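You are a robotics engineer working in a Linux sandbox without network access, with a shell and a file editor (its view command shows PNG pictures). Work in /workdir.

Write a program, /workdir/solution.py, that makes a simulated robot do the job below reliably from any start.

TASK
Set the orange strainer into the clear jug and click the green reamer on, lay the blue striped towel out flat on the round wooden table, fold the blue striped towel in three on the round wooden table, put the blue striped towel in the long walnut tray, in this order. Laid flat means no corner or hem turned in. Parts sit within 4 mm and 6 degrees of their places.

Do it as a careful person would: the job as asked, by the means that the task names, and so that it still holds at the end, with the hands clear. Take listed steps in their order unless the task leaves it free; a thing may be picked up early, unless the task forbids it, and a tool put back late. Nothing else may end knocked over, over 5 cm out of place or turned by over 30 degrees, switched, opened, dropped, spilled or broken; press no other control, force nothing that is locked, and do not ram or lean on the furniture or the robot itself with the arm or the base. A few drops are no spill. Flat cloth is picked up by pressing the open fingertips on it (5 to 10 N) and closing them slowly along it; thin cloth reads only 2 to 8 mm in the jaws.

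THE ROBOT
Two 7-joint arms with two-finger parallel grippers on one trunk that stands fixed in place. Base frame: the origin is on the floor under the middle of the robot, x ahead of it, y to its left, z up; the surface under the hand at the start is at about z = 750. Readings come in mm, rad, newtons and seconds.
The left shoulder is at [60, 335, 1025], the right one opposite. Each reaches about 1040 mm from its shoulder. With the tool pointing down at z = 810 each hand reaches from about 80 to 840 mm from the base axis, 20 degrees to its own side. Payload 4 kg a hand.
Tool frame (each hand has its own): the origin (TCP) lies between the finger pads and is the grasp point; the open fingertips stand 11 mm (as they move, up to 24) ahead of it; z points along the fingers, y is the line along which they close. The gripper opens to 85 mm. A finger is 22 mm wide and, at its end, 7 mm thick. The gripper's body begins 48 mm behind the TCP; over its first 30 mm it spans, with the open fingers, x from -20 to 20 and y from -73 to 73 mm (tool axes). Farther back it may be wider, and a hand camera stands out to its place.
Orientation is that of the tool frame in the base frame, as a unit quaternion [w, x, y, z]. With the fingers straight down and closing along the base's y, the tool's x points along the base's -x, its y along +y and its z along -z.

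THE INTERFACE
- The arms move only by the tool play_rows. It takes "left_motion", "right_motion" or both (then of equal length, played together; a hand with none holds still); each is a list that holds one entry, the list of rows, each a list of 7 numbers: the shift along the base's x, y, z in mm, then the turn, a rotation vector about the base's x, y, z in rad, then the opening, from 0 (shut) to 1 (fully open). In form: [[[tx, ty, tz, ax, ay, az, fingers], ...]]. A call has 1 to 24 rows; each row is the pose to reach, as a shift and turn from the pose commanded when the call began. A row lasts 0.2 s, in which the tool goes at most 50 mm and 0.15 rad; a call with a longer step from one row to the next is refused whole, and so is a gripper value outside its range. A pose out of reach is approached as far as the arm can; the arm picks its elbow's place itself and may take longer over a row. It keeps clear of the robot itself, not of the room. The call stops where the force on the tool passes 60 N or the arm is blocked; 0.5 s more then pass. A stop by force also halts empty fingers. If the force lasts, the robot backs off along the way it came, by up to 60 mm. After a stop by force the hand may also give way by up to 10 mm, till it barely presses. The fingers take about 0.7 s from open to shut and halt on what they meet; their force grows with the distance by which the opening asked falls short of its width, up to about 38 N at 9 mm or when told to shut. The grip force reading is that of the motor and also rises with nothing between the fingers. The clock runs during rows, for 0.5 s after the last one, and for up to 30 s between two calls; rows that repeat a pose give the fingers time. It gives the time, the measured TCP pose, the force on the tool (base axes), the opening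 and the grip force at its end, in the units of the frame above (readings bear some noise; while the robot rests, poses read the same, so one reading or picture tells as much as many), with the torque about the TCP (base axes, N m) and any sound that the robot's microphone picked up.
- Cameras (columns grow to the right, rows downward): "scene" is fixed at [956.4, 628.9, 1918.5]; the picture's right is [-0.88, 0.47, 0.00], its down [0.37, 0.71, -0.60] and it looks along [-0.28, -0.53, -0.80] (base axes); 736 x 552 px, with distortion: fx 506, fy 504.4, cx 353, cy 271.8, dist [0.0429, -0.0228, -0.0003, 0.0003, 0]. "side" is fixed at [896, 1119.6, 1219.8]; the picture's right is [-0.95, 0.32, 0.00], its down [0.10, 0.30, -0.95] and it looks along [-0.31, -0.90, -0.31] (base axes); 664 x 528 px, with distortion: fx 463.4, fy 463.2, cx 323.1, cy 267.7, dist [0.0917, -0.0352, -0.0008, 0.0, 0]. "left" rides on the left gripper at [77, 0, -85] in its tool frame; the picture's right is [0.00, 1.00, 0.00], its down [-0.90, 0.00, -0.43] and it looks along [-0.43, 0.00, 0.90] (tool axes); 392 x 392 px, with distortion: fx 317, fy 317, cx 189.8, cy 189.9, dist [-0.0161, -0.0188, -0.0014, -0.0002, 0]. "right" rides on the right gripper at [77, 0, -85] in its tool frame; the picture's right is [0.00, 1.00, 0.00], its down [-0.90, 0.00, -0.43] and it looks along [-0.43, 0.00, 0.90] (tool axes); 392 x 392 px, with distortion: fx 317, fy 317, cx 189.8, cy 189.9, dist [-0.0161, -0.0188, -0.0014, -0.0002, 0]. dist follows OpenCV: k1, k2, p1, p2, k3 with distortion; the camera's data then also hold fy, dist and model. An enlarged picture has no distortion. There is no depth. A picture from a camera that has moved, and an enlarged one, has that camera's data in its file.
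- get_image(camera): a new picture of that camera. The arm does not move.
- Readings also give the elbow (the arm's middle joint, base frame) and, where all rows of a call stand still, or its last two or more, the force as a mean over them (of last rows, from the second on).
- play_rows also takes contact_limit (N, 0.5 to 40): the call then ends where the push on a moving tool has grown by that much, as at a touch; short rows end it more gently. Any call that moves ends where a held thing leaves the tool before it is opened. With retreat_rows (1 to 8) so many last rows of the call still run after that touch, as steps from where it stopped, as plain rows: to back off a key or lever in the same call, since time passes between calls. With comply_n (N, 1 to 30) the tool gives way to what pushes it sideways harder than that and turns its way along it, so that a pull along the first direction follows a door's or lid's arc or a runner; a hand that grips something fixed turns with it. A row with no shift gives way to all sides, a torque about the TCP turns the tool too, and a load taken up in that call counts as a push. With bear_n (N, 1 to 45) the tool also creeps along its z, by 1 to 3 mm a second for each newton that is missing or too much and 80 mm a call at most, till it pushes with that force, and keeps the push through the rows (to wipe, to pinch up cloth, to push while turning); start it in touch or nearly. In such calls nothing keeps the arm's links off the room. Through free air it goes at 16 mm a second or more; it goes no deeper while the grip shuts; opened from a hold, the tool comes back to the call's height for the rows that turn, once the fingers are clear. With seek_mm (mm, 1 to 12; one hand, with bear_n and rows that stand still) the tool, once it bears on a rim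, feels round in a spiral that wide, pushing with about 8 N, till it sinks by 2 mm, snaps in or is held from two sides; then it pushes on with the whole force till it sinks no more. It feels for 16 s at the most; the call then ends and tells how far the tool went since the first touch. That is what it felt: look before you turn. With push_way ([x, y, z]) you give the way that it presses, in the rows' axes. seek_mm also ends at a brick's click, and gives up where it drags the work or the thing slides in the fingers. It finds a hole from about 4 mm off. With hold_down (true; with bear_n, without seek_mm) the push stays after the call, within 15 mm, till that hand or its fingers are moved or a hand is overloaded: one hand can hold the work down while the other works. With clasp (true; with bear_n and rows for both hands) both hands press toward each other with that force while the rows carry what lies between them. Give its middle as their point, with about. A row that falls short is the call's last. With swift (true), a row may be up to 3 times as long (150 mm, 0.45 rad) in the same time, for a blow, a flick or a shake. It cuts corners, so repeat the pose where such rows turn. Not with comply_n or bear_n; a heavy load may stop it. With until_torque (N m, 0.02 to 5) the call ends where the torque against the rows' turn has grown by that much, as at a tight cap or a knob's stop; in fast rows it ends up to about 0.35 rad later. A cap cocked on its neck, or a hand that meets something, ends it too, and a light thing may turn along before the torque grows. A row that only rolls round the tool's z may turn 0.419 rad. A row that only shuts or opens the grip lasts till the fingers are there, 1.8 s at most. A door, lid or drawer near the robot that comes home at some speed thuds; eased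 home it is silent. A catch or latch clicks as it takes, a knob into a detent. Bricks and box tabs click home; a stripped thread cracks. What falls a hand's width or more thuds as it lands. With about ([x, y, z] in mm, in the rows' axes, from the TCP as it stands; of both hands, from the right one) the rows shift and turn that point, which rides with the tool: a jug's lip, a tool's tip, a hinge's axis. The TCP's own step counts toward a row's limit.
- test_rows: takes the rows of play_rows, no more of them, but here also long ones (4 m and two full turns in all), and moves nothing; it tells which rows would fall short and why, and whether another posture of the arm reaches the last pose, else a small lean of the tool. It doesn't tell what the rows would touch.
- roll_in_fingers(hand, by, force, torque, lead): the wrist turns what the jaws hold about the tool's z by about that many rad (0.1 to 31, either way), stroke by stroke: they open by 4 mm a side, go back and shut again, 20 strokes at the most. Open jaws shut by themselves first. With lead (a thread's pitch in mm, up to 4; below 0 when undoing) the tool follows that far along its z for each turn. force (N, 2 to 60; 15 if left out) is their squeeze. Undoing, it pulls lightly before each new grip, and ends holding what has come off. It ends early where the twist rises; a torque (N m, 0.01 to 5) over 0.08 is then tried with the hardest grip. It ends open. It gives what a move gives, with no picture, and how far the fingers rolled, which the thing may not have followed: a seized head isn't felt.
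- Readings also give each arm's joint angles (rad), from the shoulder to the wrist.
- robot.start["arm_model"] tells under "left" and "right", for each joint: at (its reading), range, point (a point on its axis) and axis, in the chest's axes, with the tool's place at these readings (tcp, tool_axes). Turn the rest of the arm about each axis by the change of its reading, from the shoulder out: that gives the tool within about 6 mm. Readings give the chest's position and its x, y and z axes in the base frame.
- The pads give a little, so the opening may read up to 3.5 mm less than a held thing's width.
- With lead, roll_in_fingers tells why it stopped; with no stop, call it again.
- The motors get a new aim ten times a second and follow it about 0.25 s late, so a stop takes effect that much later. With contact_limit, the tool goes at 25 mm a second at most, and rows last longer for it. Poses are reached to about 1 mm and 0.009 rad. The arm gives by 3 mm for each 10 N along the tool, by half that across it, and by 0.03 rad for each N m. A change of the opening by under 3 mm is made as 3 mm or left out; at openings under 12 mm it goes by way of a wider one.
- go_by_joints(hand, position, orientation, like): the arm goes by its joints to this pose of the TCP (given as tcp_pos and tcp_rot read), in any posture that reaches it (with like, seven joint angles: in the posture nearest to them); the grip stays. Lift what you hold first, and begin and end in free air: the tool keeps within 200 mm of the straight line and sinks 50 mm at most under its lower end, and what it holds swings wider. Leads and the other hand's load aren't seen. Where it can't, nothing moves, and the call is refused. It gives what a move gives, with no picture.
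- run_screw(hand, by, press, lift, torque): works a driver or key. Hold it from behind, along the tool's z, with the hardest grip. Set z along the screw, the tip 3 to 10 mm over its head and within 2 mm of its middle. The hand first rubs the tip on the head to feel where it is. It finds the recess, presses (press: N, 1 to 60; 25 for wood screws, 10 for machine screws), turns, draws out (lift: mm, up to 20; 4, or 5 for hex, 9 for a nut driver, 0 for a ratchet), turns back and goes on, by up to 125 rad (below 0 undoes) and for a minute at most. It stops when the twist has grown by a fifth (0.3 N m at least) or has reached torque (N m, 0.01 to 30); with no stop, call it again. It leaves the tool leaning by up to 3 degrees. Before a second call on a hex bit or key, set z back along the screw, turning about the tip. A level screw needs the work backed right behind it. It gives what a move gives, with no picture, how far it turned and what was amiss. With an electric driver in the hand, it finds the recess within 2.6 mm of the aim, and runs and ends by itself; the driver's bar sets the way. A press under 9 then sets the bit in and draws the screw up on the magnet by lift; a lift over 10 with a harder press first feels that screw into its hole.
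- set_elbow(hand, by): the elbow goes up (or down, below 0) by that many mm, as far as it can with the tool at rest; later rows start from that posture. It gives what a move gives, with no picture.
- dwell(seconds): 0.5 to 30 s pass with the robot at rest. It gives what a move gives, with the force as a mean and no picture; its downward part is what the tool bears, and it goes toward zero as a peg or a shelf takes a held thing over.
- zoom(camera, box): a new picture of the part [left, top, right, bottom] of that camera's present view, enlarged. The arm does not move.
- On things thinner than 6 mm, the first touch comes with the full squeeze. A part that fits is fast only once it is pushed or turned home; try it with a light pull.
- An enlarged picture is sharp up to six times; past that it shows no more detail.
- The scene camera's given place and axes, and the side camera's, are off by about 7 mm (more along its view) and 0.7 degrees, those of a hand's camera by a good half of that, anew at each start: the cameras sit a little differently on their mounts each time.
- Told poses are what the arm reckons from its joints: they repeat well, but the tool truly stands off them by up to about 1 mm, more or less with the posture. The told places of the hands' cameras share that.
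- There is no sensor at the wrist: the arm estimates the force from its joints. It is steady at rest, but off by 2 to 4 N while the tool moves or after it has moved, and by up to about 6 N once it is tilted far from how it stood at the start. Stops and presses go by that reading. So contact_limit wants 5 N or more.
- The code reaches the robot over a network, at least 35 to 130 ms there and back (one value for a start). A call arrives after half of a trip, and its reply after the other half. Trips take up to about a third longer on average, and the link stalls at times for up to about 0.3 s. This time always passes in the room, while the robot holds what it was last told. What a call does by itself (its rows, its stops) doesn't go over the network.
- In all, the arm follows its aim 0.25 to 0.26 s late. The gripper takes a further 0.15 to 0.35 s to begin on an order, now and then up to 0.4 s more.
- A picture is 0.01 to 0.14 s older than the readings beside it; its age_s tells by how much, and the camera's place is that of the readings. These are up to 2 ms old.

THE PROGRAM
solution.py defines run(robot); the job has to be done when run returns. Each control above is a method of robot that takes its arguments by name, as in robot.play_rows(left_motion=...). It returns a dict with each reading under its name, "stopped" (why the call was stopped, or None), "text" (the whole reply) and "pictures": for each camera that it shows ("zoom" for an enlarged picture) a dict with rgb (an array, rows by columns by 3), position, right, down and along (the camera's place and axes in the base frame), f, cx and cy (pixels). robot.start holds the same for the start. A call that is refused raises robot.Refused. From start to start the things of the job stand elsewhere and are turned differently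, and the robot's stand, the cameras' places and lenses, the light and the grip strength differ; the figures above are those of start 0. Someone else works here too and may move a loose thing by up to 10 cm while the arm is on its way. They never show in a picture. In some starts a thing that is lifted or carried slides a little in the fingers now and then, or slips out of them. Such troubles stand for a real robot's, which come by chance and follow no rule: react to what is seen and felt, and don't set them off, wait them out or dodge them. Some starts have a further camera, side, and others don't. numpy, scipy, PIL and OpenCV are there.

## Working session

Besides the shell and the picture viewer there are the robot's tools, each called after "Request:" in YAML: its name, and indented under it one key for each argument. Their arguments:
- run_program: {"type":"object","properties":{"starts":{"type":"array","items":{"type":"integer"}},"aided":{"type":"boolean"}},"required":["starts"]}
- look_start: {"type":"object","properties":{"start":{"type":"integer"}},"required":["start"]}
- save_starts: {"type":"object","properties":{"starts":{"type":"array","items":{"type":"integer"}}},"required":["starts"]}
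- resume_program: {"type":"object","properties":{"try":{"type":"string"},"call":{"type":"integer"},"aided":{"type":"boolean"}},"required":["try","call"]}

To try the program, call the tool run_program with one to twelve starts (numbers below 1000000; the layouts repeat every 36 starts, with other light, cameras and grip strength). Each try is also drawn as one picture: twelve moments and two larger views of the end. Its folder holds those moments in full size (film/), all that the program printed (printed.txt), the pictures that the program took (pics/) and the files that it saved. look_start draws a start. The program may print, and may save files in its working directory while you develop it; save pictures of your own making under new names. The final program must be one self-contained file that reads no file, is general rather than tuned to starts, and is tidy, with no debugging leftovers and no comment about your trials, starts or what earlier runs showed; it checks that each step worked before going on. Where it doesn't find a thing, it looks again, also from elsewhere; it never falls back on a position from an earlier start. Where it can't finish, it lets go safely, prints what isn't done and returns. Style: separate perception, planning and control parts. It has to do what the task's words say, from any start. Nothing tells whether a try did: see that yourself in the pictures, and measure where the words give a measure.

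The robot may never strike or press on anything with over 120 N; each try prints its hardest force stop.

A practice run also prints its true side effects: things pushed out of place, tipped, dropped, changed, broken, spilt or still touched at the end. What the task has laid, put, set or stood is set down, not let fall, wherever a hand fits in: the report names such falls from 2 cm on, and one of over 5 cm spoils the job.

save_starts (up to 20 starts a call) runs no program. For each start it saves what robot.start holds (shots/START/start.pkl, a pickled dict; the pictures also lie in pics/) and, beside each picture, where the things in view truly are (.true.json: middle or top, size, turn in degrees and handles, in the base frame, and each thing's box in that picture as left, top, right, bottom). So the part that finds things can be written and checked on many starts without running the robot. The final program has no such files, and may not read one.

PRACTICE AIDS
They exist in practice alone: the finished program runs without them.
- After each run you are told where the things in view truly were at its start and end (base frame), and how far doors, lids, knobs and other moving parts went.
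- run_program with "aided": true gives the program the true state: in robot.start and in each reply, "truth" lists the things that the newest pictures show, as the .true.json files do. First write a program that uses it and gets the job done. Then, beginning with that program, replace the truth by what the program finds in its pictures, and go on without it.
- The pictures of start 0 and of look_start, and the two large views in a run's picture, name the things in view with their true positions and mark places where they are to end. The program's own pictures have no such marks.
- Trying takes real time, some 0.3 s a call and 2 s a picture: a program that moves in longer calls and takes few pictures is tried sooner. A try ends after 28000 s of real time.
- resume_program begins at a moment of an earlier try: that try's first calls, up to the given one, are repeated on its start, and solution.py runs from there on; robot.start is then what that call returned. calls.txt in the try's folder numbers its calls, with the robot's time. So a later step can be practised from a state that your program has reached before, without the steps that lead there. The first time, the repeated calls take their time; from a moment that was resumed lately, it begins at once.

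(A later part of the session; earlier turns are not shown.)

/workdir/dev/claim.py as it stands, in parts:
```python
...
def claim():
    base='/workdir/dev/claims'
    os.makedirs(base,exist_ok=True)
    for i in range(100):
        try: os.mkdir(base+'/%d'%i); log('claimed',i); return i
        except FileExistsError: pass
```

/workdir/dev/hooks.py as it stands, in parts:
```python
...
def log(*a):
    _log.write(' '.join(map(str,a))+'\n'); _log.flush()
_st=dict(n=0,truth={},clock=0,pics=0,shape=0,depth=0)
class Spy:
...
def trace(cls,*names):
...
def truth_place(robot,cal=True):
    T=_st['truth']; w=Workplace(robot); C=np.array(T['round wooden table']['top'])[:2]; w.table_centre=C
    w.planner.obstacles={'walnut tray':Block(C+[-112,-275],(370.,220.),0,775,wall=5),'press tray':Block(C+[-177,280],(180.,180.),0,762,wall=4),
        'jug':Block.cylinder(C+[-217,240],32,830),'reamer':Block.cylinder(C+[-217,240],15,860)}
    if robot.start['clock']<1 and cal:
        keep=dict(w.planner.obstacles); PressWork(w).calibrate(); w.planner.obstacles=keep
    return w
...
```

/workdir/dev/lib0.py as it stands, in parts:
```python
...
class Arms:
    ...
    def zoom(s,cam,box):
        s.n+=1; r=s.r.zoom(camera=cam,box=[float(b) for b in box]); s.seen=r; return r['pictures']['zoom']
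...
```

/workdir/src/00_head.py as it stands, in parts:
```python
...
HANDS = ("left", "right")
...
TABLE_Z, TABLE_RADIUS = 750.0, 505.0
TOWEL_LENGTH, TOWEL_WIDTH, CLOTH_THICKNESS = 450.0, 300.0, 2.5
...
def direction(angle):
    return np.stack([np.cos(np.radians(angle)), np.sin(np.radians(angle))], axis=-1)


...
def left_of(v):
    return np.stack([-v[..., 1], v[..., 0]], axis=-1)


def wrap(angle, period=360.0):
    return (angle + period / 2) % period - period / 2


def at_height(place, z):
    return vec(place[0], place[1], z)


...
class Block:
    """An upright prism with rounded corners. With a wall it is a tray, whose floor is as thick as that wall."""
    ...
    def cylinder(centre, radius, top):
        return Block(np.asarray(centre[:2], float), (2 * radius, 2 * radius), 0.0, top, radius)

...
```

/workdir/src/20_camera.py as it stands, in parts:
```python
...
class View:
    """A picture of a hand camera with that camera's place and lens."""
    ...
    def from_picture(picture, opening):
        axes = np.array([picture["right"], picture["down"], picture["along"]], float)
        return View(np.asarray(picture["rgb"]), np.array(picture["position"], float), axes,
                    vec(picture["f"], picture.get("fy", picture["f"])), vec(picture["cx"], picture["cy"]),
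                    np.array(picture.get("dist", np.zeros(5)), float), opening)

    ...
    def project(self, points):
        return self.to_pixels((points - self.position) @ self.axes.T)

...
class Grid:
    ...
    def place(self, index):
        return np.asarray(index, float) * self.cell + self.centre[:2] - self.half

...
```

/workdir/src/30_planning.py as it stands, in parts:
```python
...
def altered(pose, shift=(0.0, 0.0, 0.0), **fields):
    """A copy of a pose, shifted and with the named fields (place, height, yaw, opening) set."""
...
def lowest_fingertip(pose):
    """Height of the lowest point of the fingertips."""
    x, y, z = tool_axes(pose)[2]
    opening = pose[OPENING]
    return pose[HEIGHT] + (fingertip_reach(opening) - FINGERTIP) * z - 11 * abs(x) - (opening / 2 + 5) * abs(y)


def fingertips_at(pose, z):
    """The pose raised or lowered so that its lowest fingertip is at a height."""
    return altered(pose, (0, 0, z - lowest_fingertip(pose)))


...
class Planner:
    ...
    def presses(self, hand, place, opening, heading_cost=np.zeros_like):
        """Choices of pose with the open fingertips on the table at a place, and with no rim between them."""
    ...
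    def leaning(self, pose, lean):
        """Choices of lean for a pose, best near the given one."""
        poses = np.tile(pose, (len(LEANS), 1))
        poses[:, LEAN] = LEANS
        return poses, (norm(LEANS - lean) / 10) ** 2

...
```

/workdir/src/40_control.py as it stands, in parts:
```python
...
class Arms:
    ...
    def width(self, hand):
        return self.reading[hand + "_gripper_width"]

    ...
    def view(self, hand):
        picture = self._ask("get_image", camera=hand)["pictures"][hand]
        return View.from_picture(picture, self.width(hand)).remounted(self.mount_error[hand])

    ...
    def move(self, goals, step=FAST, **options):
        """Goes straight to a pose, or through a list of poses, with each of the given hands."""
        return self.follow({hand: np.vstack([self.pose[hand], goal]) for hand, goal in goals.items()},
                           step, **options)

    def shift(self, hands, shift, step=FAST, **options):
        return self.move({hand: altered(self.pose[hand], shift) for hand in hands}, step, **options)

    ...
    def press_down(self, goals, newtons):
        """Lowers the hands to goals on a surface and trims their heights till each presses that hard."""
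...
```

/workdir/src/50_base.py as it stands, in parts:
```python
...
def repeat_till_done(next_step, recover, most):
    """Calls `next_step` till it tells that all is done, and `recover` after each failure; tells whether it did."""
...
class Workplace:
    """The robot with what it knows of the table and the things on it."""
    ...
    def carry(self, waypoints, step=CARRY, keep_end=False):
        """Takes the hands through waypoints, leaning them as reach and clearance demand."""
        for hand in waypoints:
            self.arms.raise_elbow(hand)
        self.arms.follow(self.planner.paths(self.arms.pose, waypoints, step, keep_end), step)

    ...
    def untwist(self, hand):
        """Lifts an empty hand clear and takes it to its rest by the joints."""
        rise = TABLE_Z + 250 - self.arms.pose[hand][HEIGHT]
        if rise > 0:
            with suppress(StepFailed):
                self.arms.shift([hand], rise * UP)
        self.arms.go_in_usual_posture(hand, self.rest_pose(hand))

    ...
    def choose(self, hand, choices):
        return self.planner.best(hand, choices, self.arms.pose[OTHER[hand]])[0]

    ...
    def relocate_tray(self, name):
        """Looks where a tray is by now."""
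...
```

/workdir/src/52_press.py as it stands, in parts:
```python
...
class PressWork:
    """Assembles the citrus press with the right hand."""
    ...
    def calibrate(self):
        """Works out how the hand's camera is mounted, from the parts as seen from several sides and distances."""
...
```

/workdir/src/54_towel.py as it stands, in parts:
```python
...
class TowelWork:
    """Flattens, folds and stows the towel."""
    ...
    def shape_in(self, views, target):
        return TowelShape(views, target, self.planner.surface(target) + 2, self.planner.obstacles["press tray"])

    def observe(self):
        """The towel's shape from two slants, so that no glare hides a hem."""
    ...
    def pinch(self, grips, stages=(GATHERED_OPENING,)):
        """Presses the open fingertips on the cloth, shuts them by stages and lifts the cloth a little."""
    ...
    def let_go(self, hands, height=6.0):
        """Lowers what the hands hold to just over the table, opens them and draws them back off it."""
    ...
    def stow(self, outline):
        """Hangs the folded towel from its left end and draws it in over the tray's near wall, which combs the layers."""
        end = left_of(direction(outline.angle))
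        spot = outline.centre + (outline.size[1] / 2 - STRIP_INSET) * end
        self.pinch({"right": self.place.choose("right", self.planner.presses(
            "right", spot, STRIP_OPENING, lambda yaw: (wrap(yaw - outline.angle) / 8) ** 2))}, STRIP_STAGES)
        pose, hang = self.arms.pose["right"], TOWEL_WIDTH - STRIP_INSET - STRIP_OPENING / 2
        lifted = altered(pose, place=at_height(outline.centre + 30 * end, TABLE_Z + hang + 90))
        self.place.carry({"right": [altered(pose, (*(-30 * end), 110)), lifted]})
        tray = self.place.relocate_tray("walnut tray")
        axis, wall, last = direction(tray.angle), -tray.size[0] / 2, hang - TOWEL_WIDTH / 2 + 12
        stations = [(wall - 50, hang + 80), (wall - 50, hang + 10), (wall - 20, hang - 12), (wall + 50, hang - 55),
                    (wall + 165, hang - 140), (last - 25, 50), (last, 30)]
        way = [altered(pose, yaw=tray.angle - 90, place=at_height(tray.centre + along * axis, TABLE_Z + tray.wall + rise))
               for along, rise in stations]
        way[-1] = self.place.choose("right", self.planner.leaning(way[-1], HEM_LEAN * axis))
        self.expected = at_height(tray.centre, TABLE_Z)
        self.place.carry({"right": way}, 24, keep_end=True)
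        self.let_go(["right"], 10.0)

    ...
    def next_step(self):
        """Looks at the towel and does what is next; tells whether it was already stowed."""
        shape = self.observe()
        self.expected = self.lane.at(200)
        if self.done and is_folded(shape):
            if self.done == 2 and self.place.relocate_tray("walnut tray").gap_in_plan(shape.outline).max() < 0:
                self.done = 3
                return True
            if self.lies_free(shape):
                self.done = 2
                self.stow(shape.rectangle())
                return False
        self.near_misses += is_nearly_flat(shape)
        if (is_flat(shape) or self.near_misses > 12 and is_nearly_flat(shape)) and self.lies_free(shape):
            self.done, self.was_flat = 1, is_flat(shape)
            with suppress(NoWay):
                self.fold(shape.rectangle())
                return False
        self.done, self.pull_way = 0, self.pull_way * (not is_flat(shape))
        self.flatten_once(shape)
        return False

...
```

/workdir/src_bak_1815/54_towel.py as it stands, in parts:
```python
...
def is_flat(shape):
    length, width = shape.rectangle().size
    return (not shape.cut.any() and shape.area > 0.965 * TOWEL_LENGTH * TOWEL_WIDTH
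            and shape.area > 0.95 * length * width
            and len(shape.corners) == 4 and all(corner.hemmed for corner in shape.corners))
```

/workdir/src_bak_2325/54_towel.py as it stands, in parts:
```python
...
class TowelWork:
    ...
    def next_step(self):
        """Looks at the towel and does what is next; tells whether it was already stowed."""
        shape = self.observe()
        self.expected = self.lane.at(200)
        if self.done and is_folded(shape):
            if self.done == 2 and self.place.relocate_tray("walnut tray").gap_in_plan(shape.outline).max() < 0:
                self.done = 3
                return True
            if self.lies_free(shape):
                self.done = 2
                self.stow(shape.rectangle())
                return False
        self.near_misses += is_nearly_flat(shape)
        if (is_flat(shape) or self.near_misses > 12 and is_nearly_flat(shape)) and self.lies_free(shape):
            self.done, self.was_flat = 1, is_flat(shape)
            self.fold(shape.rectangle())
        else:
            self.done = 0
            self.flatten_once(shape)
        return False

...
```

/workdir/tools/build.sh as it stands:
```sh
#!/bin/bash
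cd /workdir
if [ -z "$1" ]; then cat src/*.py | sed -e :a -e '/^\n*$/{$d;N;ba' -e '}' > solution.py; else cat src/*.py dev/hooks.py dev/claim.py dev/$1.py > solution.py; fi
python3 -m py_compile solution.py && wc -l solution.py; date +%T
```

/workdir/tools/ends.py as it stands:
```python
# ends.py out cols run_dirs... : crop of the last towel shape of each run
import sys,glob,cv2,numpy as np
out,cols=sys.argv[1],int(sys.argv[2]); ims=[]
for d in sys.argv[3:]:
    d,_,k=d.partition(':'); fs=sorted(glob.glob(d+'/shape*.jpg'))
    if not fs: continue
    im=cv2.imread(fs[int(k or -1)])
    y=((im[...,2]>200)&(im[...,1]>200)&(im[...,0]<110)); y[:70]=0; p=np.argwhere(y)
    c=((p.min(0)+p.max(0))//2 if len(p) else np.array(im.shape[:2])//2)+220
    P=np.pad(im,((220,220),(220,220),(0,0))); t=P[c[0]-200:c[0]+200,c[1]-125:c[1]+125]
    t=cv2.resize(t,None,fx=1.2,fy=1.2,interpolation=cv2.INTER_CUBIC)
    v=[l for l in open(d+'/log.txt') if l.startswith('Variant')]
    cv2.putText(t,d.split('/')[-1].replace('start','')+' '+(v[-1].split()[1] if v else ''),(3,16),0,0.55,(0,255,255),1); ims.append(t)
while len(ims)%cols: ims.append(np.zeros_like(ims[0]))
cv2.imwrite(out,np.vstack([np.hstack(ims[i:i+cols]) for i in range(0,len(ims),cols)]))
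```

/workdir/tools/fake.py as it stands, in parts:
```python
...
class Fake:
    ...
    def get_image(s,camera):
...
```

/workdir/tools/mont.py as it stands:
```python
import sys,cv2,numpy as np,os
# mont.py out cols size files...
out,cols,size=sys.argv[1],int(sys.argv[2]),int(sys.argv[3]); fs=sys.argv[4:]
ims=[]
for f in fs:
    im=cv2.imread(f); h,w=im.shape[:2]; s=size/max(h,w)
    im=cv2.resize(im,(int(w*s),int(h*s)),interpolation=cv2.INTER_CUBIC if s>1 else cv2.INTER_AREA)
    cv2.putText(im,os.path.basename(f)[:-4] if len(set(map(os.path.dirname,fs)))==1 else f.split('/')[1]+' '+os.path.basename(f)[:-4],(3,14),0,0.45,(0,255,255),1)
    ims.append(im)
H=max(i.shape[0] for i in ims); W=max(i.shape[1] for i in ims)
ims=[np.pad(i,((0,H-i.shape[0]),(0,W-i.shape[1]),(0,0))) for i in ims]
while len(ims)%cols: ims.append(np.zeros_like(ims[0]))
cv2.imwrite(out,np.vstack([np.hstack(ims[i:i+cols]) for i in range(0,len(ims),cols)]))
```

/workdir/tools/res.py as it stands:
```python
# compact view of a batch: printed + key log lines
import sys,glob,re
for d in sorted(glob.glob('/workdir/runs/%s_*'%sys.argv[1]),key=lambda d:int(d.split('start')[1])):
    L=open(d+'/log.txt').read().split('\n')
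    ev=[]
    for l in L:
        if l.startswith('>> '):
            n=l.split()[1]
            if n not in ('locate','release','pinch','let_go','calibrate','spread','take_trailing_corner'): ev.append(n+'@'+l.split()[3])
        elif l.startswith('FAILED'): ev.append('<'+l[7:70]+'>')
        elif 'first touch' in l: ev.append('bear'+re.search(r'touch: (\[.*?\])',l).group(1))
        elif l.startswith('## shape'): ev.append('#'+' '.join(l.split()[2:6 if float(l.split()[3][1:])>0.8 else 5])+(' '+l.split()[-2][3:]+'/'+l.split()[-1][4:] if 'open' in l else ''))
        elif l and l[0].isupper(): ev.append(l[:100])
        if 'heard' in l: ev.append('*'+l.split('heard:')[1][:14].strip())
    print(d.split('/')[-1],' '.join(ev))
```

```bash
cd /workdir && python3 - <<'E'
t='src/54_towel.py'; s=open(t).read()
s=s.replace("        self.done, self.pull_way = 0, self.pull_way * (not is_flat(shape))\n","        self.done = 0\n"); open(t,'w').write(s)
E
cat > dev/t4.py <<'E'
def my_stow(self, outline):
    name, turn, opening, inset, stages, (extra, *runway), lean, release = VARIANT
    end = left_of(direction(outline.angle))
    spot = outline.centre + (outline.size[1] / 2 - inset) * end
    self.pinch({"right": self.place.choose("right", self.planner.presses(
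        "right", spot, opening, lambda yaw: (wrap(yaw - outline.angle - turn) / 8) ** 2))}, stages)
    pose = self.arms.pose["right"]; log('Pose',pose,self.arms.width('right'))
    hang = TOWEL_WIDTH - inset - (opening / 2 if turn == 0 else 10)
    lifted = altered(pose, place=at_height(outline.centre + 30 * end, TABLE_Z + hang + 90))
    self.place.carry({"right": [altered(pose, (*(-30 * end), 110)), lifted]})
    side(self,'hang')
    tray = self.place.relocate_tray("walnut tray"); axis=direction(tray.angle)
    last = hang - TOWEL_WIDTH / 2 + extra
    stations = [(a, hang + h) for a, h in runway] + [(last - 25, 50), (last, 30)]
    self.expected = at_height(tray.centre, TABLE_Z)
    way=[altered(pose, yaw=tray.angle - 90 + turn, place=at_height(
        tray.centre + along * axis, TABLE_Z + tray.wall + height)) for along, height in stations]
    way[-1]=self.place.choose('right',self.planner.leaning(way[-1],lean*axis))
    self.place.carry({"right": way[:2]}, 32); side(self,'land')
    self.place.carry({"right": way[2:]}, 24, keep_end=True)
    if release>0: return self.let_go(["right"], release)
    p=self.arms.pose['right']; log('Pose',p)
    low=fingertips_at(p,TABLE_Z+tray.wall+7.5)
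    self.arms.press_down({'right':low},-release)
    p=self.arms.pose['right']; z0=lowest_fingertip(p)
    for o in (24,opening*0.7,opening+5):
        self.arms.move({'right':fingertips_at(altered(p,opening=o),z0)})
    self.arms.shift(['right'],(0,0,50),20)
def side(self,tag):
    r=self.arms.robot; p=self.arms.pose['right'][:3]-[0,0,130]; pic=r.get_image(camera='scene')['pictures']['scene']
    u=View.from_picture(pic,0).project(p); b=[int(u[0]-70),int(u[1]-70),int(u[0]+70),int(u[1]+70)]
    cv2.imwrite(tag+'.jpg',np.asarray(r.zoom(camera='scene',box=b)['pictures']['zoom']['rgb'])[...,::-1])
TowelWork.stow=my_stow; trace(TowelWork,'stow')
IN=[12,(-135,80),(-135,5),(-115,-30),(-20,-130)]
RUN=[12,(-235,80),(-235,10),(-205,-12),(-135,-55),(-20,-140)]
VARIANTS=[('al60',90,60,25,(36,18),RUN,45,10),('al60rev',90,60,28,(36,18),RUN,25,-4),('al80rev',90,80,28,(52,24),RUN,25,-4),('al44',90,44,25,(18,),RUN,45,10)]
def run(robot):
    global VARIANT
    robot=Spy(robot); v=claim(); VARIANT=VARIANTS[v%len(VARIANTS)]; log('Variant',*VARIANT)
    w=Workplace(robot)
    for h in HANDS: w.untwist(h)
    w=truth_place(robot) if False else truth_into(w)
    tw=TowelWork(w); log('lane',tw.lane.origin-w.table_centre,tw.lane.angle)
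    def step():
        if _st['clock']>300 or tw.done==2: tw.observe(); log('STOP'); return True
        return tw.next_step()
    repeat_till_done(step,tw.put_down_what_is_held,12); log('DONE',tw.done,_st['clock'])
def truth_into(w):
    T=_st['truth']; C=np.array(T['round wooden table']['top'])[:2]; w.table_centre=C
    keep={'walnut tray':Block(C+[-112,-275],(370.,220.),0,775,wall=5),'press tray':Block(C+[-177,280],(180.,180.),0,762,wall=4),
        'jug':Block.cylinder(C+[-217,240],32,830),'reamer':Block.cylinder(C+[-217,240],15,860)}
    w.planner.obstacles=dict(keep); PressWork(w).calibrate(); w.planner.obstacles=keep
    return w
E
rm -rf dev/claims; tools/build.sh t4
```

```text
1998 solution.py
23:26:12
```

Request:
run_program:
  starts: [35,12,24,13,1,29,3,5,16,4,0,7]
  aided: true

```text
start 35: the program ran to its end; ended at 219 s after 90 calls; force stops 0; side effects: none; picture: runs/058_start35/film.png
truly, at the start (base frame, mm): press jug middle [616.0, -141.0, 784.0], turned -90.0 degrees; press strainer middle [701.0, -141.0, 767.0], turned -90.0 degrees; reamer middle [656.0, -56.0, 776.0], turned -90.0 degrees; blue striped towel middle [586.0, -368.0, 770.0], its own corners [[476.0, -325.0, 756.0], [485.0, -433.0, 753.0], [614.0, -395.0, 780.0], [683.0, -305.0, 751.0]], 24% lying open; round wooden table top [833.0, -381.0, 750.0], turned -90.0 degrees; long walnut tray inside top [721.0, -656.0, 755.0], turned -90.0 degrees; press tray middle [656.0, -101.0, 756.0], turned -90.0 degrees
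truly, at the end (base frame, mm): press jug middle [616.0, -141.0, 784.0], turned -90.0 degrees; press strainer middle [701.0, -141.0, 767.0], turned -90.0 degrees; reamer middle [656.0, -56.0, 776.0], turned -90.0 degrees; blue striped towel middle [718.0, -649.0, 764.0], its own corners [[731.0, -760.0, 756.0], [570.0, -559.0, 756.0], [588.0, -737.0, 756.0], [822.0, -670.0, 757.0]], 33% lying open; round wooden table top [833.0, -381.0, 750.0], turned -90.0 degrees; long walnut tray inside top [721.0, -656.0, 755.0], turned -90.0 degrees; checked napkin middle [348.0, 536.0, 619.0], its own corners [[449.0, 600.0, 601.0], [445.0, 515.0, 601.0], [367.0, 398.0, 601.0], [273.0, 579.0, 605.0]], 29% lying open

start 12: the program ran to its end; ended at 354 s after 133 calls; force stops 0; side effects: none; picture: runs/058_start12/film.png
truly, at the start (base frame, mm): press jug middle [616.0, -141.0, 784.0], turned -90.0 degrees; press strainer middle [701.0, -141.0, 767.0], turned -90.0 degrees; reamer middle [656.0, -56.0, 776.0], turned -90.0 degrees; blue striped towel middle [586.0, -368.0, 770.0], its own corners [[476.0, -325.0, 756.0], [485.0, -433.0, 753.0], [614.0, -395.0, 780.0], [683.0, -305.0, 751.0]], 24% lying open; round wooden table top [833.0, -381.0, 750.0], turned -90.0 degrees; long walnut tray inside top [721.0, -656.0, 755.0], turned -90.0 degrees; press tray middle [656.0, -101.0, 756.0], turned -90.0 degrees
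truly, at the end (base frame, mm): press jug middle [616.0, -141.0, 784.0], turned -90.0 degrees; press strainer middle [701.0, -141.0, 767.0], turned -90.0 degrees; reamer middle [656.0, -56.0, 776.0], turned -90.0 degrees; blue striped towel middle [673.0, -345.0, 751.0], its own corners [[462.0, -187.0, 758.0], [448.0, -479.0, 751.0], [882.0, -507.0, 751.0], [871.0, -241.0, 751.0]], 98% lying open; round wooden table top [833.0, -381.0, 750.0], turned -90.0 degrees; long walnut tray inside top [721.0, -656.0, 755.0], turned -90.0 degrees; checked napkin middle [348.0, 536.0, 619.0], its own corners [[449.0, 600.0, 601.0], [445.0, 515.0, 601.0], [367.0, 398.0, 601.0], [273.0, 579.0, 605.0]], 29% lying open

start 24: the program ran to its end; ended at 339 s after 134 calls; force stops 0; side effects: none; picture: runs/058_start24/film.png
truly, at the start (base frame, mm): press jug middle [666.0, 59.0, 784.0], turned -90.0 degrees; press strainer middle [751.0, 59.0, 767.0], turned -90.0 degrees; reamer middle [706.0, 144.0, 776.0], turned -90.0 degrees; blue striped towel middle [636.0, -168.0, 770.0], its own corners [[526.0, -125.0, 756.0], [535.0, -233.0, 753.0], [664.0, -195.0, 780.0], [733.0, -105.0, 751.0]], 24% lying open; round wooden table top [883.0, -181.0, 750.0], turned -90.0 degrees; long walnut tray inside top [771.0, -456.0, 755.0], turned -90.0 degrees; press tray middle [706.0, 99.0, 756.0], turned -90.0 degrees
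truly, at the end (base frame, mm): press jug middle [666.0, 59.0, 784.0], turned -90.0 degrees; press strainer middle [751.0, 59.0, 767.0], turned -90.0 degrees; reamer middle [706.0, 144.0, 776.0], turned -90.0 degrees; blue striped towel middle [617.0, -146.0, 752.0], its own corners [[484.0, -24.0, 760.0], [492.0, -312.0, 757.0], [851.0, -257.0, 751.0], [801.0, 31.0, 760.0]], 87% lying open; round wooden table top [883.0, -181.0, 750.0], turned -90.0 degrees; long walnut tray inside top [771.0, -456.0, 755.0], turned -90.0 degrees

start 13: the program ran to its end; ended at 326 s after 123 calls; force stops 0; side effects: none; picture: runs/058_start13/film.png
truly, at the start (base frame, mm): press jug middle [666.0, 9.0, 784.0], turned -90.0 degrees; press strainer middle [751.0, 9.0, 767.0], turned -90.0 degrees; reamer middle [706.0, 94.0, 776.0], turned -90.0 degrees; blue striped towel middle [636.0, -218.0, 770.0], its own corners [[526.0, -175.0, 756.0], [535.0, -283.0, 753.0], [664.0, -245.0, 780.0], [733.0, -155.0, 751.0]], 24% lying open; round wooden table top [883.0, -231.0, 750.0], turned -90.0 degrees; long walnut tray inside top [771.0, -506.0, 755.0], turned -90.0 degrees
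truly, at the end (base frame, mm): press jug middle [666.0, 9.0, 784.0], turned -90.0 degrees; press strainer middle [751.0, 9.0, 767.0], turned -90.0 degrees; reamer middle [706.0, 94.0, 776.0], turned -90.0 degrees; blue striped towel middle [689.0, -243.0, 751.0], its own corners [[480.0, -84.0, 751.0], [463.0, -376.0, 751.0], [902.0, -397.0, 759.0], [920.0, -108.0, 751.0]], 100% lying open; round wooden table top [883.0, -231.0, 750.0], turned -90.0 degrees; long walnut tray inside top [771.0, -507.0, 755.0], turned -90.0 degrees

start 1: the program ran to its end; ended at 277 s after 118 calls; force stops 0; side effects: none; picture: runs/058_start1/film.png
truly, at the start (base frame, mm): press jug middle [516.0, 59.0, 784.0], turned -90.0 degrees; press strainer middle [601.0, 59.0, 767.0], turned -90.0 degrees; reamer middle [556.0, 144.0, 776.0], turned -90.0 degrees; blue striped towel middle [486.0, -168.0, 770.0], its own corners [[376.0, -125.0, 756.0], [385.0, -233.0, 753.0], [514.0, -195.0, 780.0], [583.0, -105.0, 751.0]], 24% lying open; round wooden table top [733.0, -181.0, 750.0], turned -90.0 degrees; long walnut tray inside top [621.0, -456.0, 755.0], turned -90.0 degrees; press tray middle [556.0, 99.0, 756.0], turned -90.0 degrees; long walnut tray middle [621.0, -456.0, 762.0], turned -90.0 degrees
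truly, at the end (base frame, mm): press jug middle [516.0, 59.0, 784.0], turned -90.0 degrees; press strainer middle [601.0, 59.0, 767.0], turned -90.0 degrees; reamer middle [556.0, 144.0, 776.0], turned -90.0 degrees; blue striped towel middle [589.0, -446.0, 768.0], its own corners [[501.0, -445.0, 758.0], [493.0, -348.0, 784.0], [508.0, -498.0, 772.0], [742.0, -508.0, 764.0]], 32% lying open; round wooden table top [733.0, -181.0, 750.0], turned -90.0 degrees; long walnut tray inside top [621.0, -456.0, 755.0], turned -90.0 degrees; press tray middle [556.0, 99.0, 756.0], turned -90.0 degrees

start 29: the program ran to its end; ended at 251 s after 105 calls; force stops 0; side effects: none; picture: runs/058_start29/film.png
truly, at the start (base frame, mm): press jug middle [516.0, 9.0, 784.0], turned -90.0 degrees; press strainer middle [601.0, 9.0, 767.0], turned -90.0 degrees; reamer middle [556.0, 94.0, 776.0], turned -90.0 degrees; blue striped towel middle [486.0, -218.0, 770.0], its own corners [[376.0, -175.0, 756.0], [385.0, -283.0, 753.0], [514.0, -245.0, 780.0], [583.0, -155.0, 751.0]], 24% lying open; round wooden table top [733.0, -231.0, 750.0], turned -90.0 degrees; long walnut tray inside top [621.0, -506.0, 755.0], turned -90.0 degrees; press tray middle [556.0, 49.0, 756.0], turned -90.0 degrees; long walnut tray middle [621.0, -506.0, 762.0], turned -90.0 degrees
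truly, at the end (base frame, mm): press jug middle [516.0, 9.0, 784.0], turned -90.0 degrees; press strainer middle [601.0, 9.0, 767.0], turned -90.0 degrees; reamer middle [556.0, 94.0, 776.0], turned -90.0 degrees; blue striped towel middle [635.0, -494.0, 759.0], its own corners [[778.0, -431.0, 756.0], [487.0, -429.0, 756.0], [515.0, -592.0, 756.0], [781.0, -553.0, 756.0]], 34% lying open; round wooden table top [733.0, -231.0, 750.0], turned -90.0 degrees; long walnut tray inside top [621.0, -506.0, 755.0], turned -90.0 degrees

start 3: the program ran to its end; ended at 248 s after 103 calls; force stops 0; side effects: none; picture: runs/058_start3/film.png
truly, at the start (base frame, mm): press jug middle [616.0, -91.0, 784.0], turned -90.0 degrees; press strainer middle [701.0, -91.0, 767.0], turned -90.0 degrees; reamer middle [656.0, -6.0, 776.0], turned -90.0 degrees; blue striped towel middle [586.0, -318.0, 770.0], its own corners [[476.0, -275.0, 756.0], [485.0, -383.0, 753.0], [614.0, -345.0, 780.0], [683.0, -255.0, 751.0]], 24% lying open; round wooden table top [833.0, -331.0, 750.0], turned -90.0 degrees; long walnut tray inside top [721.0, -606.0, 755.0], turned -90.0 degrees; press tray middle [656.0, -51.0, 756.0], turned -90.0 degrees
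truly, at the end (base frame, mm): press jug middle [616.0, -91.0, 784.0], turned -90.0 degrees; press strainer middle [701.0, -91.0, 767.0], turned -90.0 degrees; reamer middle [656.0, -6.0, 776.0], turned -90.0 degrees; blue striped towel middle [681.0, -584.0, 770.0], its own corners [[598.0, -617.0, 759.0], [616.0, -442.0, 751.0], [591.0, -634.0, 756.0], [830.0, -642.0, 756.0]], 30% lying open; round wooden table top [833.0, -331.0, 750.0], turned -90.0 degrees; long walnut tray inside top [721.0, -606.0, 755.0], turned -90.0 degrees

start 5: the program ran to its end; ended at 241 s after 100 calls; force stops 0; side effects: none; picture: runs/058_start5/film.png
truly, at the start (base frame, mm): press jug middle [616.0, -91.0, 784.0], turned -90.0 degrees; press strainer middle [701.0, -91.0, 767.0], turned -90.0 degrees; reamer middle [656.0, -6.0, 776.0], turned -90.0 degrees; blue striped towel middle [586.0, -318.0, 770.0], its own corners [[476.0, -275.0, 756.0], [485.0, -383.0, 753.0], [614.0, -345.0, 780.0], [683.0, -255.0, 751.0]], 24% lying open; round wooden table top [833.0, -331.0, 750.0], turned -90.0 degrees; long walnut tray inside top [721.0, -606.0, 755.0], turned -90.0 degrees
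truly, at the end (base frame, mm): press jug middle [616.0, -91.0, 784.0], turned -90.0 degrees; press strainer middle [701.0, -91.0, 767.0], turned -90.0 degrees; reamer middle [656.0, -6.0, 776.0], turned -90.0 degrees; blue striped towel middle [685.0, -596.0, 768.0], its own corners [[675.0, -584.0, 756.0], [503.0, -519.0, 778.0], [594.0, -597.0, 773.0], [847.0, -613.0, 758.0]], 34% lying open; round wooden table top [833.0, -331.0, 750.0], turned -90.0 degrees; long walnut tray inside top [721.0, -606.0, 755.0], turned -90.0 degrees

start 16: the program ran to its end; ended at 360 s after 140 calls; force stops 0; side effects: none; picture: runs/058_start16/film.png
truly, at the start (base frame, mm): press jug middle [616.0, -141.0, 784.0], turned -90.0 degrees; press strainer middle [701.0, -141.0, 767.0], turned -90.0 degrees; reamer middle [656.0, -56.0, 776.0], turned -90.0 degrees; blue striped towel middle [586.0, -368.0, 770.0], its own corners [[476.0, -325.0, 756.0], [485.0, -433.0, 753.0], [614.0, -395.0, 780.0], [683.0, -305.0, 751.0]], 24% lying open; round wooden table top [833.0, -381.0, 750.0], turned -90.0 degrees; long walnut tray inside top [721.0, -656.0, 755.0], turned -90.0 degrees; press tray middle [656.0, -101.0, 756.0], turned -90.0 degrees
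truly, at the end (base frame, mm): press jug middle [616.0, -141.0, 784.0], turned -90.0 degrees; press strainer middle [701.0, -141.0, 767.0], turned -90.0 degrees; reamer middle [656.0, -56.0, 776.0], turned -90.0 degrees; blue striped towel middle [665.0, -351.0, 751.0], its own corners [[446.0, -200.0, 751.0], [450.0, -490.0, 752.0], [887.0, -501.0, 751.0], [867.0, -231.0, 751.0]], 98% lying open; round wooden table top [833.0, -381.0, 750.0], turned -90.0 degrees; long walnut tray inside top [721.0, -656.0, 755.0], turned -90.0 degrees; checked napkin middle [348.0, 536.0, 619.0], its own corners [[449.0, 600.0, 601.0], [445.0, 515.0, 601.0], [367.0, 398.0, 601.0], [273.0, 579.0, 605.0]], 29% lying open

start 4: the program ran to its end; ended at 313 s after 116 calls; force stops 0; side effects: none; picture: runs/058_start4/film.png
truly, at the start (base frame, mm): press jug middle [666.0, 9.0, 784.0], turned -90.0 degrees; press strainer middle [751.0, 9.0, 767.0], turned -90.0 degrees; reamer middle [706.0, 94.0, 776.0], turned -90.0 degrees; blue striped towel middle [636.0, -218.0, 770.0], its own corners [[526.0, -175.0, 756.0], [535.0, -283.0, 753.0], [664.0, -245.0, 780.0], [733.0, -155.0, 751.0]], 24% lying open; round wooden table top [883.0, -231.0, 750.0], turned -90.0 degrees; long walnut tray inside top [771.0, -506.0, 755.0], turned -90.0 degrees; press tray middle [706.0, 49.0, 756.0], turned -90.0 degrees
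truly, at the end (base frame, mm): press jug middle [666.0, 9.0, 784.0], turned -90.0 degrees; press strainer middle [751.0, 9.0, 767.0], turned -90.0 degrees; reamer middle [706.0, 94.0, 776.0], turned -90.0 degrees; blue striped towel middle [715.0, -218.0, 752.0], its own corners [[492.0, -70.0, 751.0], [532.0, -335.0, 751.0], [938.0, -354.0, 755.0], [927.0, -99.0, 751.0]], 94% lying open; round wooden table top [883.0, -231.0, 750.0], turned -90.0 degrees; long walnut tray inside top [771.0, -506.0, 755.0], turned -90.0 degrees

start 0: the program ran to its end; ended at 360 s after 139 calls; force stops 0; side effects: none; picture: runs/058_start0/film.png
truly, at the start (base frame, mm): press jug middle [566.0, -41.0, 784.0], turned -90.0 degrees; press strainer middle [651.0, -41.0, 767.0], turned -90.0 degrees; reamer middle [606.0, 44.0, 776.0], turned -90.0 degrees; blue striped towel middle [536.0, -268.0, 770.0], its own corners [[426.0, -225.0, 756.0], [435.0, -333.0, 753.0], [564.0, -295.0, 780.0], [633.0, -205.0, 751.0]], 24% lying open; round wooden table top [783.0, -281.0, 750.0], turned -90.0 degrees; long walnut tray inside top [671.0, -556.0, 755.0], turned -90.0 degrees; press tray middle [606.0, -1.0, 756.0], turned -90.0 degrees
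truly, at the end (base frame, mm): press jug middle [566.0, -41.0, 784.0], turned -90.0 degrees; press strainer middle [651.0, -41.0, 767.0], turned -90.0 degrees; reamer middle [606.0, 44.0, 776.0], turned -90.0 degrees; blue striped towel middle [742.0, -367.0, 763.0], its own corners [[799.0, -378.0, 766.0], [647.0, -316.0, 751.0], [569.0, -340.0, 751.0], [759.0, -267.0, 767.0]], 30% lying open; round wooden table top [783.0, -281.0, 750.0], turned -90.0 degrees; long walnut tray inside top [671.0, -556.0, 755.0], turned -90.0 degrees
Trying anew: the towel is not in view

start 7: the program ran to its end; ended at 307 s after 128 calls; force stops 0; side effects: none; picture: runs/058_start7/film.png
truly, at the start (base frame, mm): press jug middle [566.0, 9.0, 784.0], turned -90.0 degrees; press strainer middle [651.0, 9.0, 767.0], turned -90.0 degrees; reamer middle [606.0, 94.0, 776.0], turned -90.0 degrees; blue striped towel middle [536.0, -218.0, 770.0], its own corners [[426.0, -175.0, 756.0], [435.0, -283.0, 753.0], [564.0, -245.0, 780.0], [633.0, -155.0, 751.0]], 24% lying open; round wooden table top [783.0, -231.0, 750.0], turned -90.0 degrees; long walnut tray inside top [671.0, -506.0, 755.0], turned -90.0 degrees; press tray middle [606.0, 49.0, 756.0], turned -90.0 degrees
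truly, at the end (base frame, mm): press jug middle [566.0, 9.0, 784.0], turned -90.0 degrees; press strainer middle [651.0, 9.0, 767.0], turned -90.0 degrees; reamer middle [606.0, 94.0, 776.0], turned -90.0 degrees; blue striped towel middle [723.0, -512.0, 763.0], its own corners [[847.0, -435.0, 779.0], [575.0, -464.0, 756.0], [574.0, -587.0, 759.0], [848.0, -555.0, 771.0]], 32% lying open; round wooden table top [783.0, -231.0, 750.0], turned -90.0 degrees; long walnut tray inside top [671.0, -506.0, 755.0], turned -90.0 degrees
```

```bash
cd /workdir; python3 tools/res.py 058 | sed 's/ Variant \([a-z0-9]*\) .* lane/ \1/' | cut -c1-1100; python3 tools/ends.py view/e.jpg 6 runs/058_start{35,1,29,3,5,7}
```

```text
058_start0 Variant al80rev 90 80 28 (52, 24) [12, (-235, 80), (-235, 10), (-205, -12), (-135, -55), (-20, -140) #1 A0.228 241x194 817/0.24 loosen@17 #2 A0.534 456x212 803/0.55 take_hem@31 lay_inward@40 #3 A0.961 445x298 q442x291/9/71 765/0.98 fold@51 #4 A0.353 162x303 767/0.36 take_hem@65 lay_outward@72 #5 A0.347 159x303 783/0.36 take_hem@81 lay_outward@89 #6 A0.614 288x303 771/0.64 draw_out@108 #7 A0.039 34x185 802/0.30 draw_out@117 <the towel is not in view> put_down_what_is_held@126 #8 A0.288 333x169 783/0.30 #9 A0.284 349x167 783/0.30 STOP DONE 0 360.0
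058_start1 Variant al60 90 60 25 (36, 18) [12, (-235, 80), (-235, 10), (-205, -12), (-135, -55), (-20, -140)] 4 #1 A0.228 236x196 817/0.24 loosen@18 #2 A0.533 453x209 803/0.54 take_hem@32 lay_inward@42 #3 A0.963 449x300 q434x288/15/53 769/0.97 pull_straight@52 take_hem@52 lay_outward@60 #4 A0.975 448x302 q442x295/9/0 765/0.98 #5 A0.973 447x303 q442x296/8/66 765/0.98 fold@75 #6 A0.346 160x305 765/0.37 stow@90 Pose [420.3 -11.6 777.   91.8  -0.    1.9   0. ] 10.4 #7 A0.301 194x338 795/0.32 STOP DONE 2 276.8
058_start3 Variant al60rev 90 60 28 (36, 18) [12, (-235, 80), (-235, 10), (-205, -12), (-135, -55), (-20, -140) #1 A0.223 233x196 817/0.24 loosen@17 #2 A0.533 449x211 804/0.56 take_hem@31 lay_inward@40 #3 A0.881 414x299 q400x292/16/52 779/0.92 pull_straight@50 #4 A0.961 445x296 q439x293/8/70 761/1.00 fold@58 #5 A0.321 154x304 775/0.35 stow@75 Pose [ 472.2 -203.6  776.7   92.3   -0.     0.2    0. ] 12.0 Pose [ 844.8 -608.1  785.    -0.8   25.     0.     0. ] #6 A0.280 180x332 798/0.30 STOP DONE 2 248.1
058_start4 Variant al60rev 90 60 28 (36, 18) [12, (-235, 80), (-235, 10), (-205, -12), (-135, -55), (-20, -140) #1 A0.232 238x198 817/0.24 loosen@18 #2 A0.554 449x214 803/0.56 take_hem@32 lay_inward@41 #3 A0.978 452x302 q439x294/14/58 769/0.98 pull_straight@51 take_hem@51 lay_inward@58 #4 A0.978 451x306 q442x293/19/65 774/0.97 pull_straight@69 take_hem@69 lay_inward@77 #5 A0.951 446x305 q434x281/19/73 770/0.96 pull_straight@88 #6 A0.954 450x304 q432x280/11/65 767/0.97 take_hem@97 lay_outward@106 #7 A0.943 444x303 q423x290/26/45 769/0.94 STOP DONE 0 312.9
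058_start5 Variant al44 90 44 25 (18,) [12, (-235, 80), (-235, 10), (-205, -12), (-135, -55), (-20, -140)] 45 1 #1 A0.216 238x196 817/0.24 loosen@17 #2 A0.534 447x212 803/0.56 take_hem@31 lay_inward@40 #3 A0.891 426x300 q415x289/21/58 780/0.92 pull_straight@50 #4 A0.959 447x298 q443x288/9/66 759/0.99 fold@58 #5 A0.322 150x311 775/0.35 stow@75 Pose [ 474.3 -196.3  777.1   88.1    0.     0.2    0. ] 2.9 #6 A0.321 181x401 803/0.34 STOP DONE 2 241.1
058_start7 Variant al60 90 60 25 (36, 18) [12, (-235, 80), (-235, 10), (-205, -12), (-135, -55), (-20, -140)] 4 #1 A0.205 236x194 817/0.24 loosen@17 #2 A0.523 444x207 804/0.54 take_hem@31 lay_inward@41 #3 A0.967 449x299 q439x294/17/49 768/0.99 pull_straight@52 #4 A0.969 449x298 q441x294/16/38 766/0.98 take_hem@61 lay_outward@68 #5 A0.946 441x299 q426x295/14/55 765/0.97 pull_straight@78 #6 A0.967 447x300 q443x295/8/66 759/0.99 fold@86 #7 A0.340 159x298 787/0.36 stow@100 Pose [424.1 -69.6 778.   96.1  -0.3   0.1   0. ] 5.1 #8 A0.302 154x294 801/0.32 STOP DONE 2 306.6
058_start12 Variant al60 90 60 25 (36, 18) [12, (-235, 80), (-235, 10), (-205, -12), (-135, -55), (-20, -140)] 4 #1 A0.224 236x196 817/0.24 loosen@17 #2 A0.530 438x209 804/0.55 take_hem@32 lay_inward@41 #3 A0.967 446x298 q441x294/15/45 772/1.00 pull_straight@51 #4 A0.974 448x297 q444x294/13/49 770/1.00 take_hem@59 lay_outward@67 #5 A0.972 447x299 q443x295/21/50 770/1.00 pull_straight@78 #6 A0.978 449x299 q442x296/14/45 761/1.00 take_hem@86 lay_inward@92 #7 A0.946 434x299 q425x297/15/46 767/0.97 pull_straight@102 #8 A0.983 448x299 q441x297/14/47 760/1.00 take_hem@111 lay_outward@118 #9 A0.963 446x299 q441x295/29/0 768/0.98 #10 A0.964 448x300 q442x295/30/56 768/0.98 STOP DONE 0 354.1
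058_start13 Variant al80rev 90 80 28 (52, 24) [12, (-235, 80), (-235, 10), (-205, -12), (-135, -55), (-20, -140) #1 A0.200 235x196 817/0.24 loosen@17 #2 A0.547 449x213 803/0.56 take_hem@31 lay_inward@42 #3 A0.964 447x299 q437x293/15/67 761/0.98 pull_straight@53 #4 A0.970 451x299 q438x293/10/62 762/0.98 take_hem@61 lay_inward@69 #5 A0.970 450x300 q439x293/20/45 769/0.99 pull_straight@80 #6 A0.979 452x301 q441x294/10/62 759/1.00 take_hem@88 lay_inward@96 #7 A0.967 448x301 q439x294/21/56 774/0.98 #8 A0.960 449x299 q442x291/28/0 774/0.98 #9 A0.970 449x300 q440x294/23/40 774/0.98 pull_straight@115 #10 A0.976 451x300 q439x294/11/53 761/1.00 STOP DONE 0 326.0
058_start16 Variant al44 90 44 25 (18,) [12, (-235, 80), (-235, 10), (-205, -12), (-135, -55), (-20, -140)] 45 1 #1 A0.235 238x197 817/0.24 loosen@18 #2 A0.549 450x212 803/0.56 take_hem@32 lay_inward@42 #3 A0.978 449x299 q445x296/20/48 769/0.98 pull_straight@52 #4 A0.991 453x301 q449x296/16/57 768/0.98 take_hem@60 lay_outward@68 #5 A0.974 450x301 q444x296/22/0 768/0.98 #6 A0.973 451x301 q444x296/22/51 768/0.98 pull_straight@83 #7 A0.980 452x301 q446x296/19/0 768/0.99 #8 A0.984 453x302 q446x297/19/56 768/0.99 take_hem@95 lay_inward@102 #9 A0.887 411x306 q393x297/14/60 769/0.89 pull_straight@113 #10 A0.889 412x305 q397x296/11/59 767/0.89 take_hem@121 lay_outward@129 #11 A0.987 450x303 q443x298/19/50 771/0.98 STOP DONE 0 359.9
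058_start24 Variant al80rev 90 80 28 (52, 24) [12, (-235, 80), (-235, 10), (-205, -12), (-135, -55), (-20, -140) #1 A0.223 236x192 817/0.24 loosen@17 #2 A0.551 450x213 803/0.56 take_hem@31 lay_inward@42 #3 A0.969 447x299 q438x295/16/48 765/0.99 #4 A0.970 448x300 q439x295/12/67 765/0.99 pull_straight@57 #5 A0.974 450x299 q442x295/10/67 759/0.99 take_hem@66 lay_inward@73 #6 A0.974 448x302 q442x296/12/64 762/0.99 #7 A0.974 447x303 q443x296/13/61 762/0.99 #8 A0.976 448x302 q443x296/14/55 762/0.99 pull_straight@92 take_hem@92 lay_inward@100 #9 A0.872 403x305 q393x292/8/0 774/0.88 #10 A0.872 404x304 q395x290/13/66 774/0.88 pull_straight@115 take_hem@115 lay_inward@123 #11 A0.845 400x301 q374x291/9/73 768/0.87 STOP DONE 0 338.9
058_start29 Variant al60rev 90 60 28 (36, 18) [12, (-235, 80), (-235, 10), (-205, -12), (-135, -55), (-20, -140) #1 A0.221 231x192 817/0.24 loosen@18 #2 A0.506 440x203 803/0.54 take_hem@32 lay_inward@41 #3 A0.941 440x294 q435x289/10/67 763/0.99 pull_straight@52 #4 A0.942 444x293 q438x288/11/68 762/1.00 fold@61 #5 A0.334 159x307 770/0.36 stow@77 Pose [ 398.6 -105.3  778.6   84.2    0.     0.     0. ] 4.4 Pose [ 751.4 -506.9  785.    -0.8   25.     0.     0. ] #6 A0.315 160x301 788/0.34 STOP DONE 2 250.8
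058_start35 Variant al44 90 44 25 (18,) [12, (-235, 80), (-235, 10), (-205, -12), (-135, -55), (-20, -140)] 45 1 #1 A0.234 242x196 817/0.24 loosen@18 #2 A0.537 446x209 804/0.55 take_hem@32 lay_inward@41 #3 A0.975 449x298 q445x293/7/73 762/0.99 fold@51 #4 A0.330 151x313 774/0.35 stow@66 Pose [ 435.7 -231.2  778.3   90.4    0.2    0.     0. ] 3.1 #5 A0.313 191x316 790/0.33 STOP DONE 2 218.9
```

View /workdir/view/e.jpg

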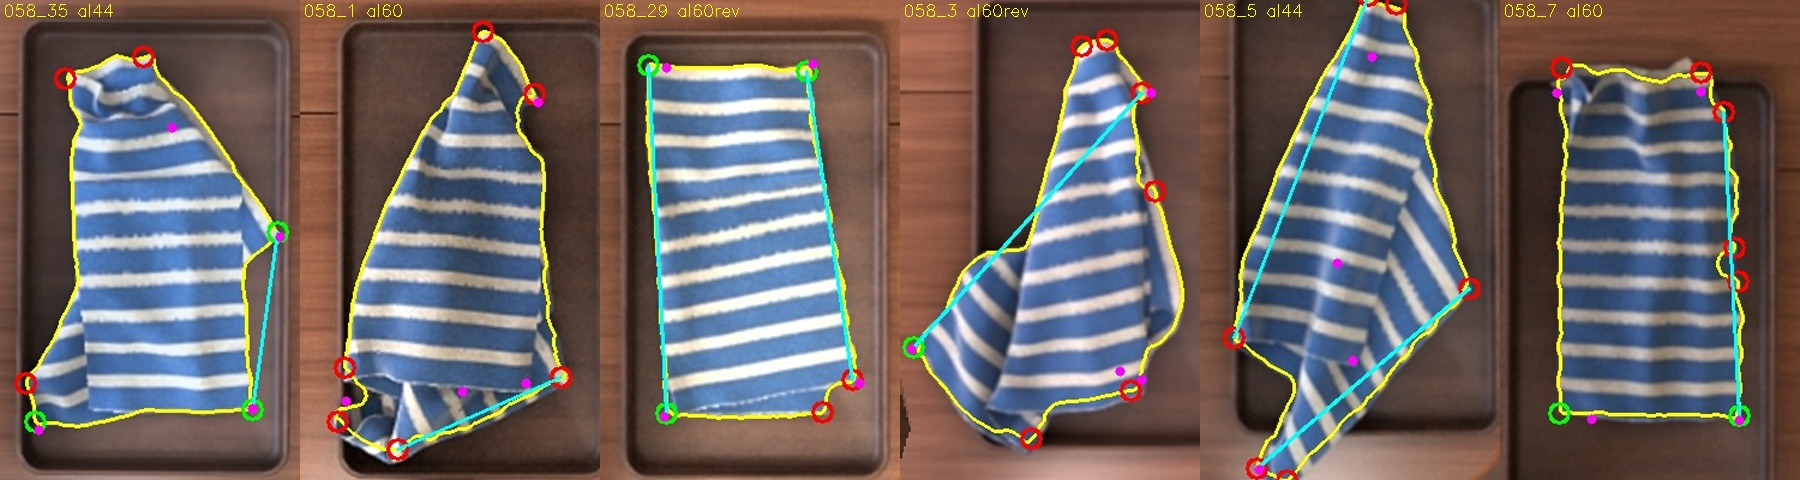

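```bash
cd /workdir && grep -a -H '^lane\|!!' runs/058_start*/log.txt | cut -c1-150; python3 tools/mont.py view/m.jpg 6 400 runs/058_start13/shape0{3,4,6}.jpg runs/058_start24/shape0{4,5,9}.jpg runs/058_start0/shape04.jpg runs/058_start4/shape0{3,4,6}.jpg runs/058_start12/shape04.jpg runs/058_start16/shape04.jpg
```

```text
runs/058_start0/log.txt:lane [-435.   10.] 0.0
runs/058_start1/log.txt:lane [-435.   10.] 0.0
runs/058_start1/log.txt:!! pull_straight: NoWay("the arms would be in each other's way")
runs/058_start12/log.txt:lane [-435.   10.] 0.0
runs/058_start13/log.txt:lane [-435.   10.] 0.0
runs/058_start16/log.txt:lane [-435.   10.] 0.0
runs/058_start24/log.txt:lane [-435.   10.] 0.0
runs/058_start24/log.txt:!! pull_straight: NoWay('the right hand finds no way to [ 886. -333.  758.]')
runs/058_start24/log.txt:!! pull_straight: NoWay('the right hand finds no way to [ 879. -337.  758.]')
runs/058_start29/log.txt:lane [-435.   10.] 0.0
runs/058_start3/log.txt:lane [-435.   10.] 0.0
runs/058_start35/log.txt:lane [-435.   10.] 0.0
runs/058_start4/log.txt:lane [-435.   10.] 0.0
runs/058_start4/log.txt:!! pull_straight: NoWay('the right hand finds no way to [ 892. -384.  758.]')
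runs/058_start4/log.txt:!! pull_straight: NoWay('the right hand finds no way to [ 885. -388.  758.]')
runs/058_start5/log.txt:lane [-435.   10.] 0.0
runs/058_start7/log.txt:lane [-435.   10.] 0.0
```

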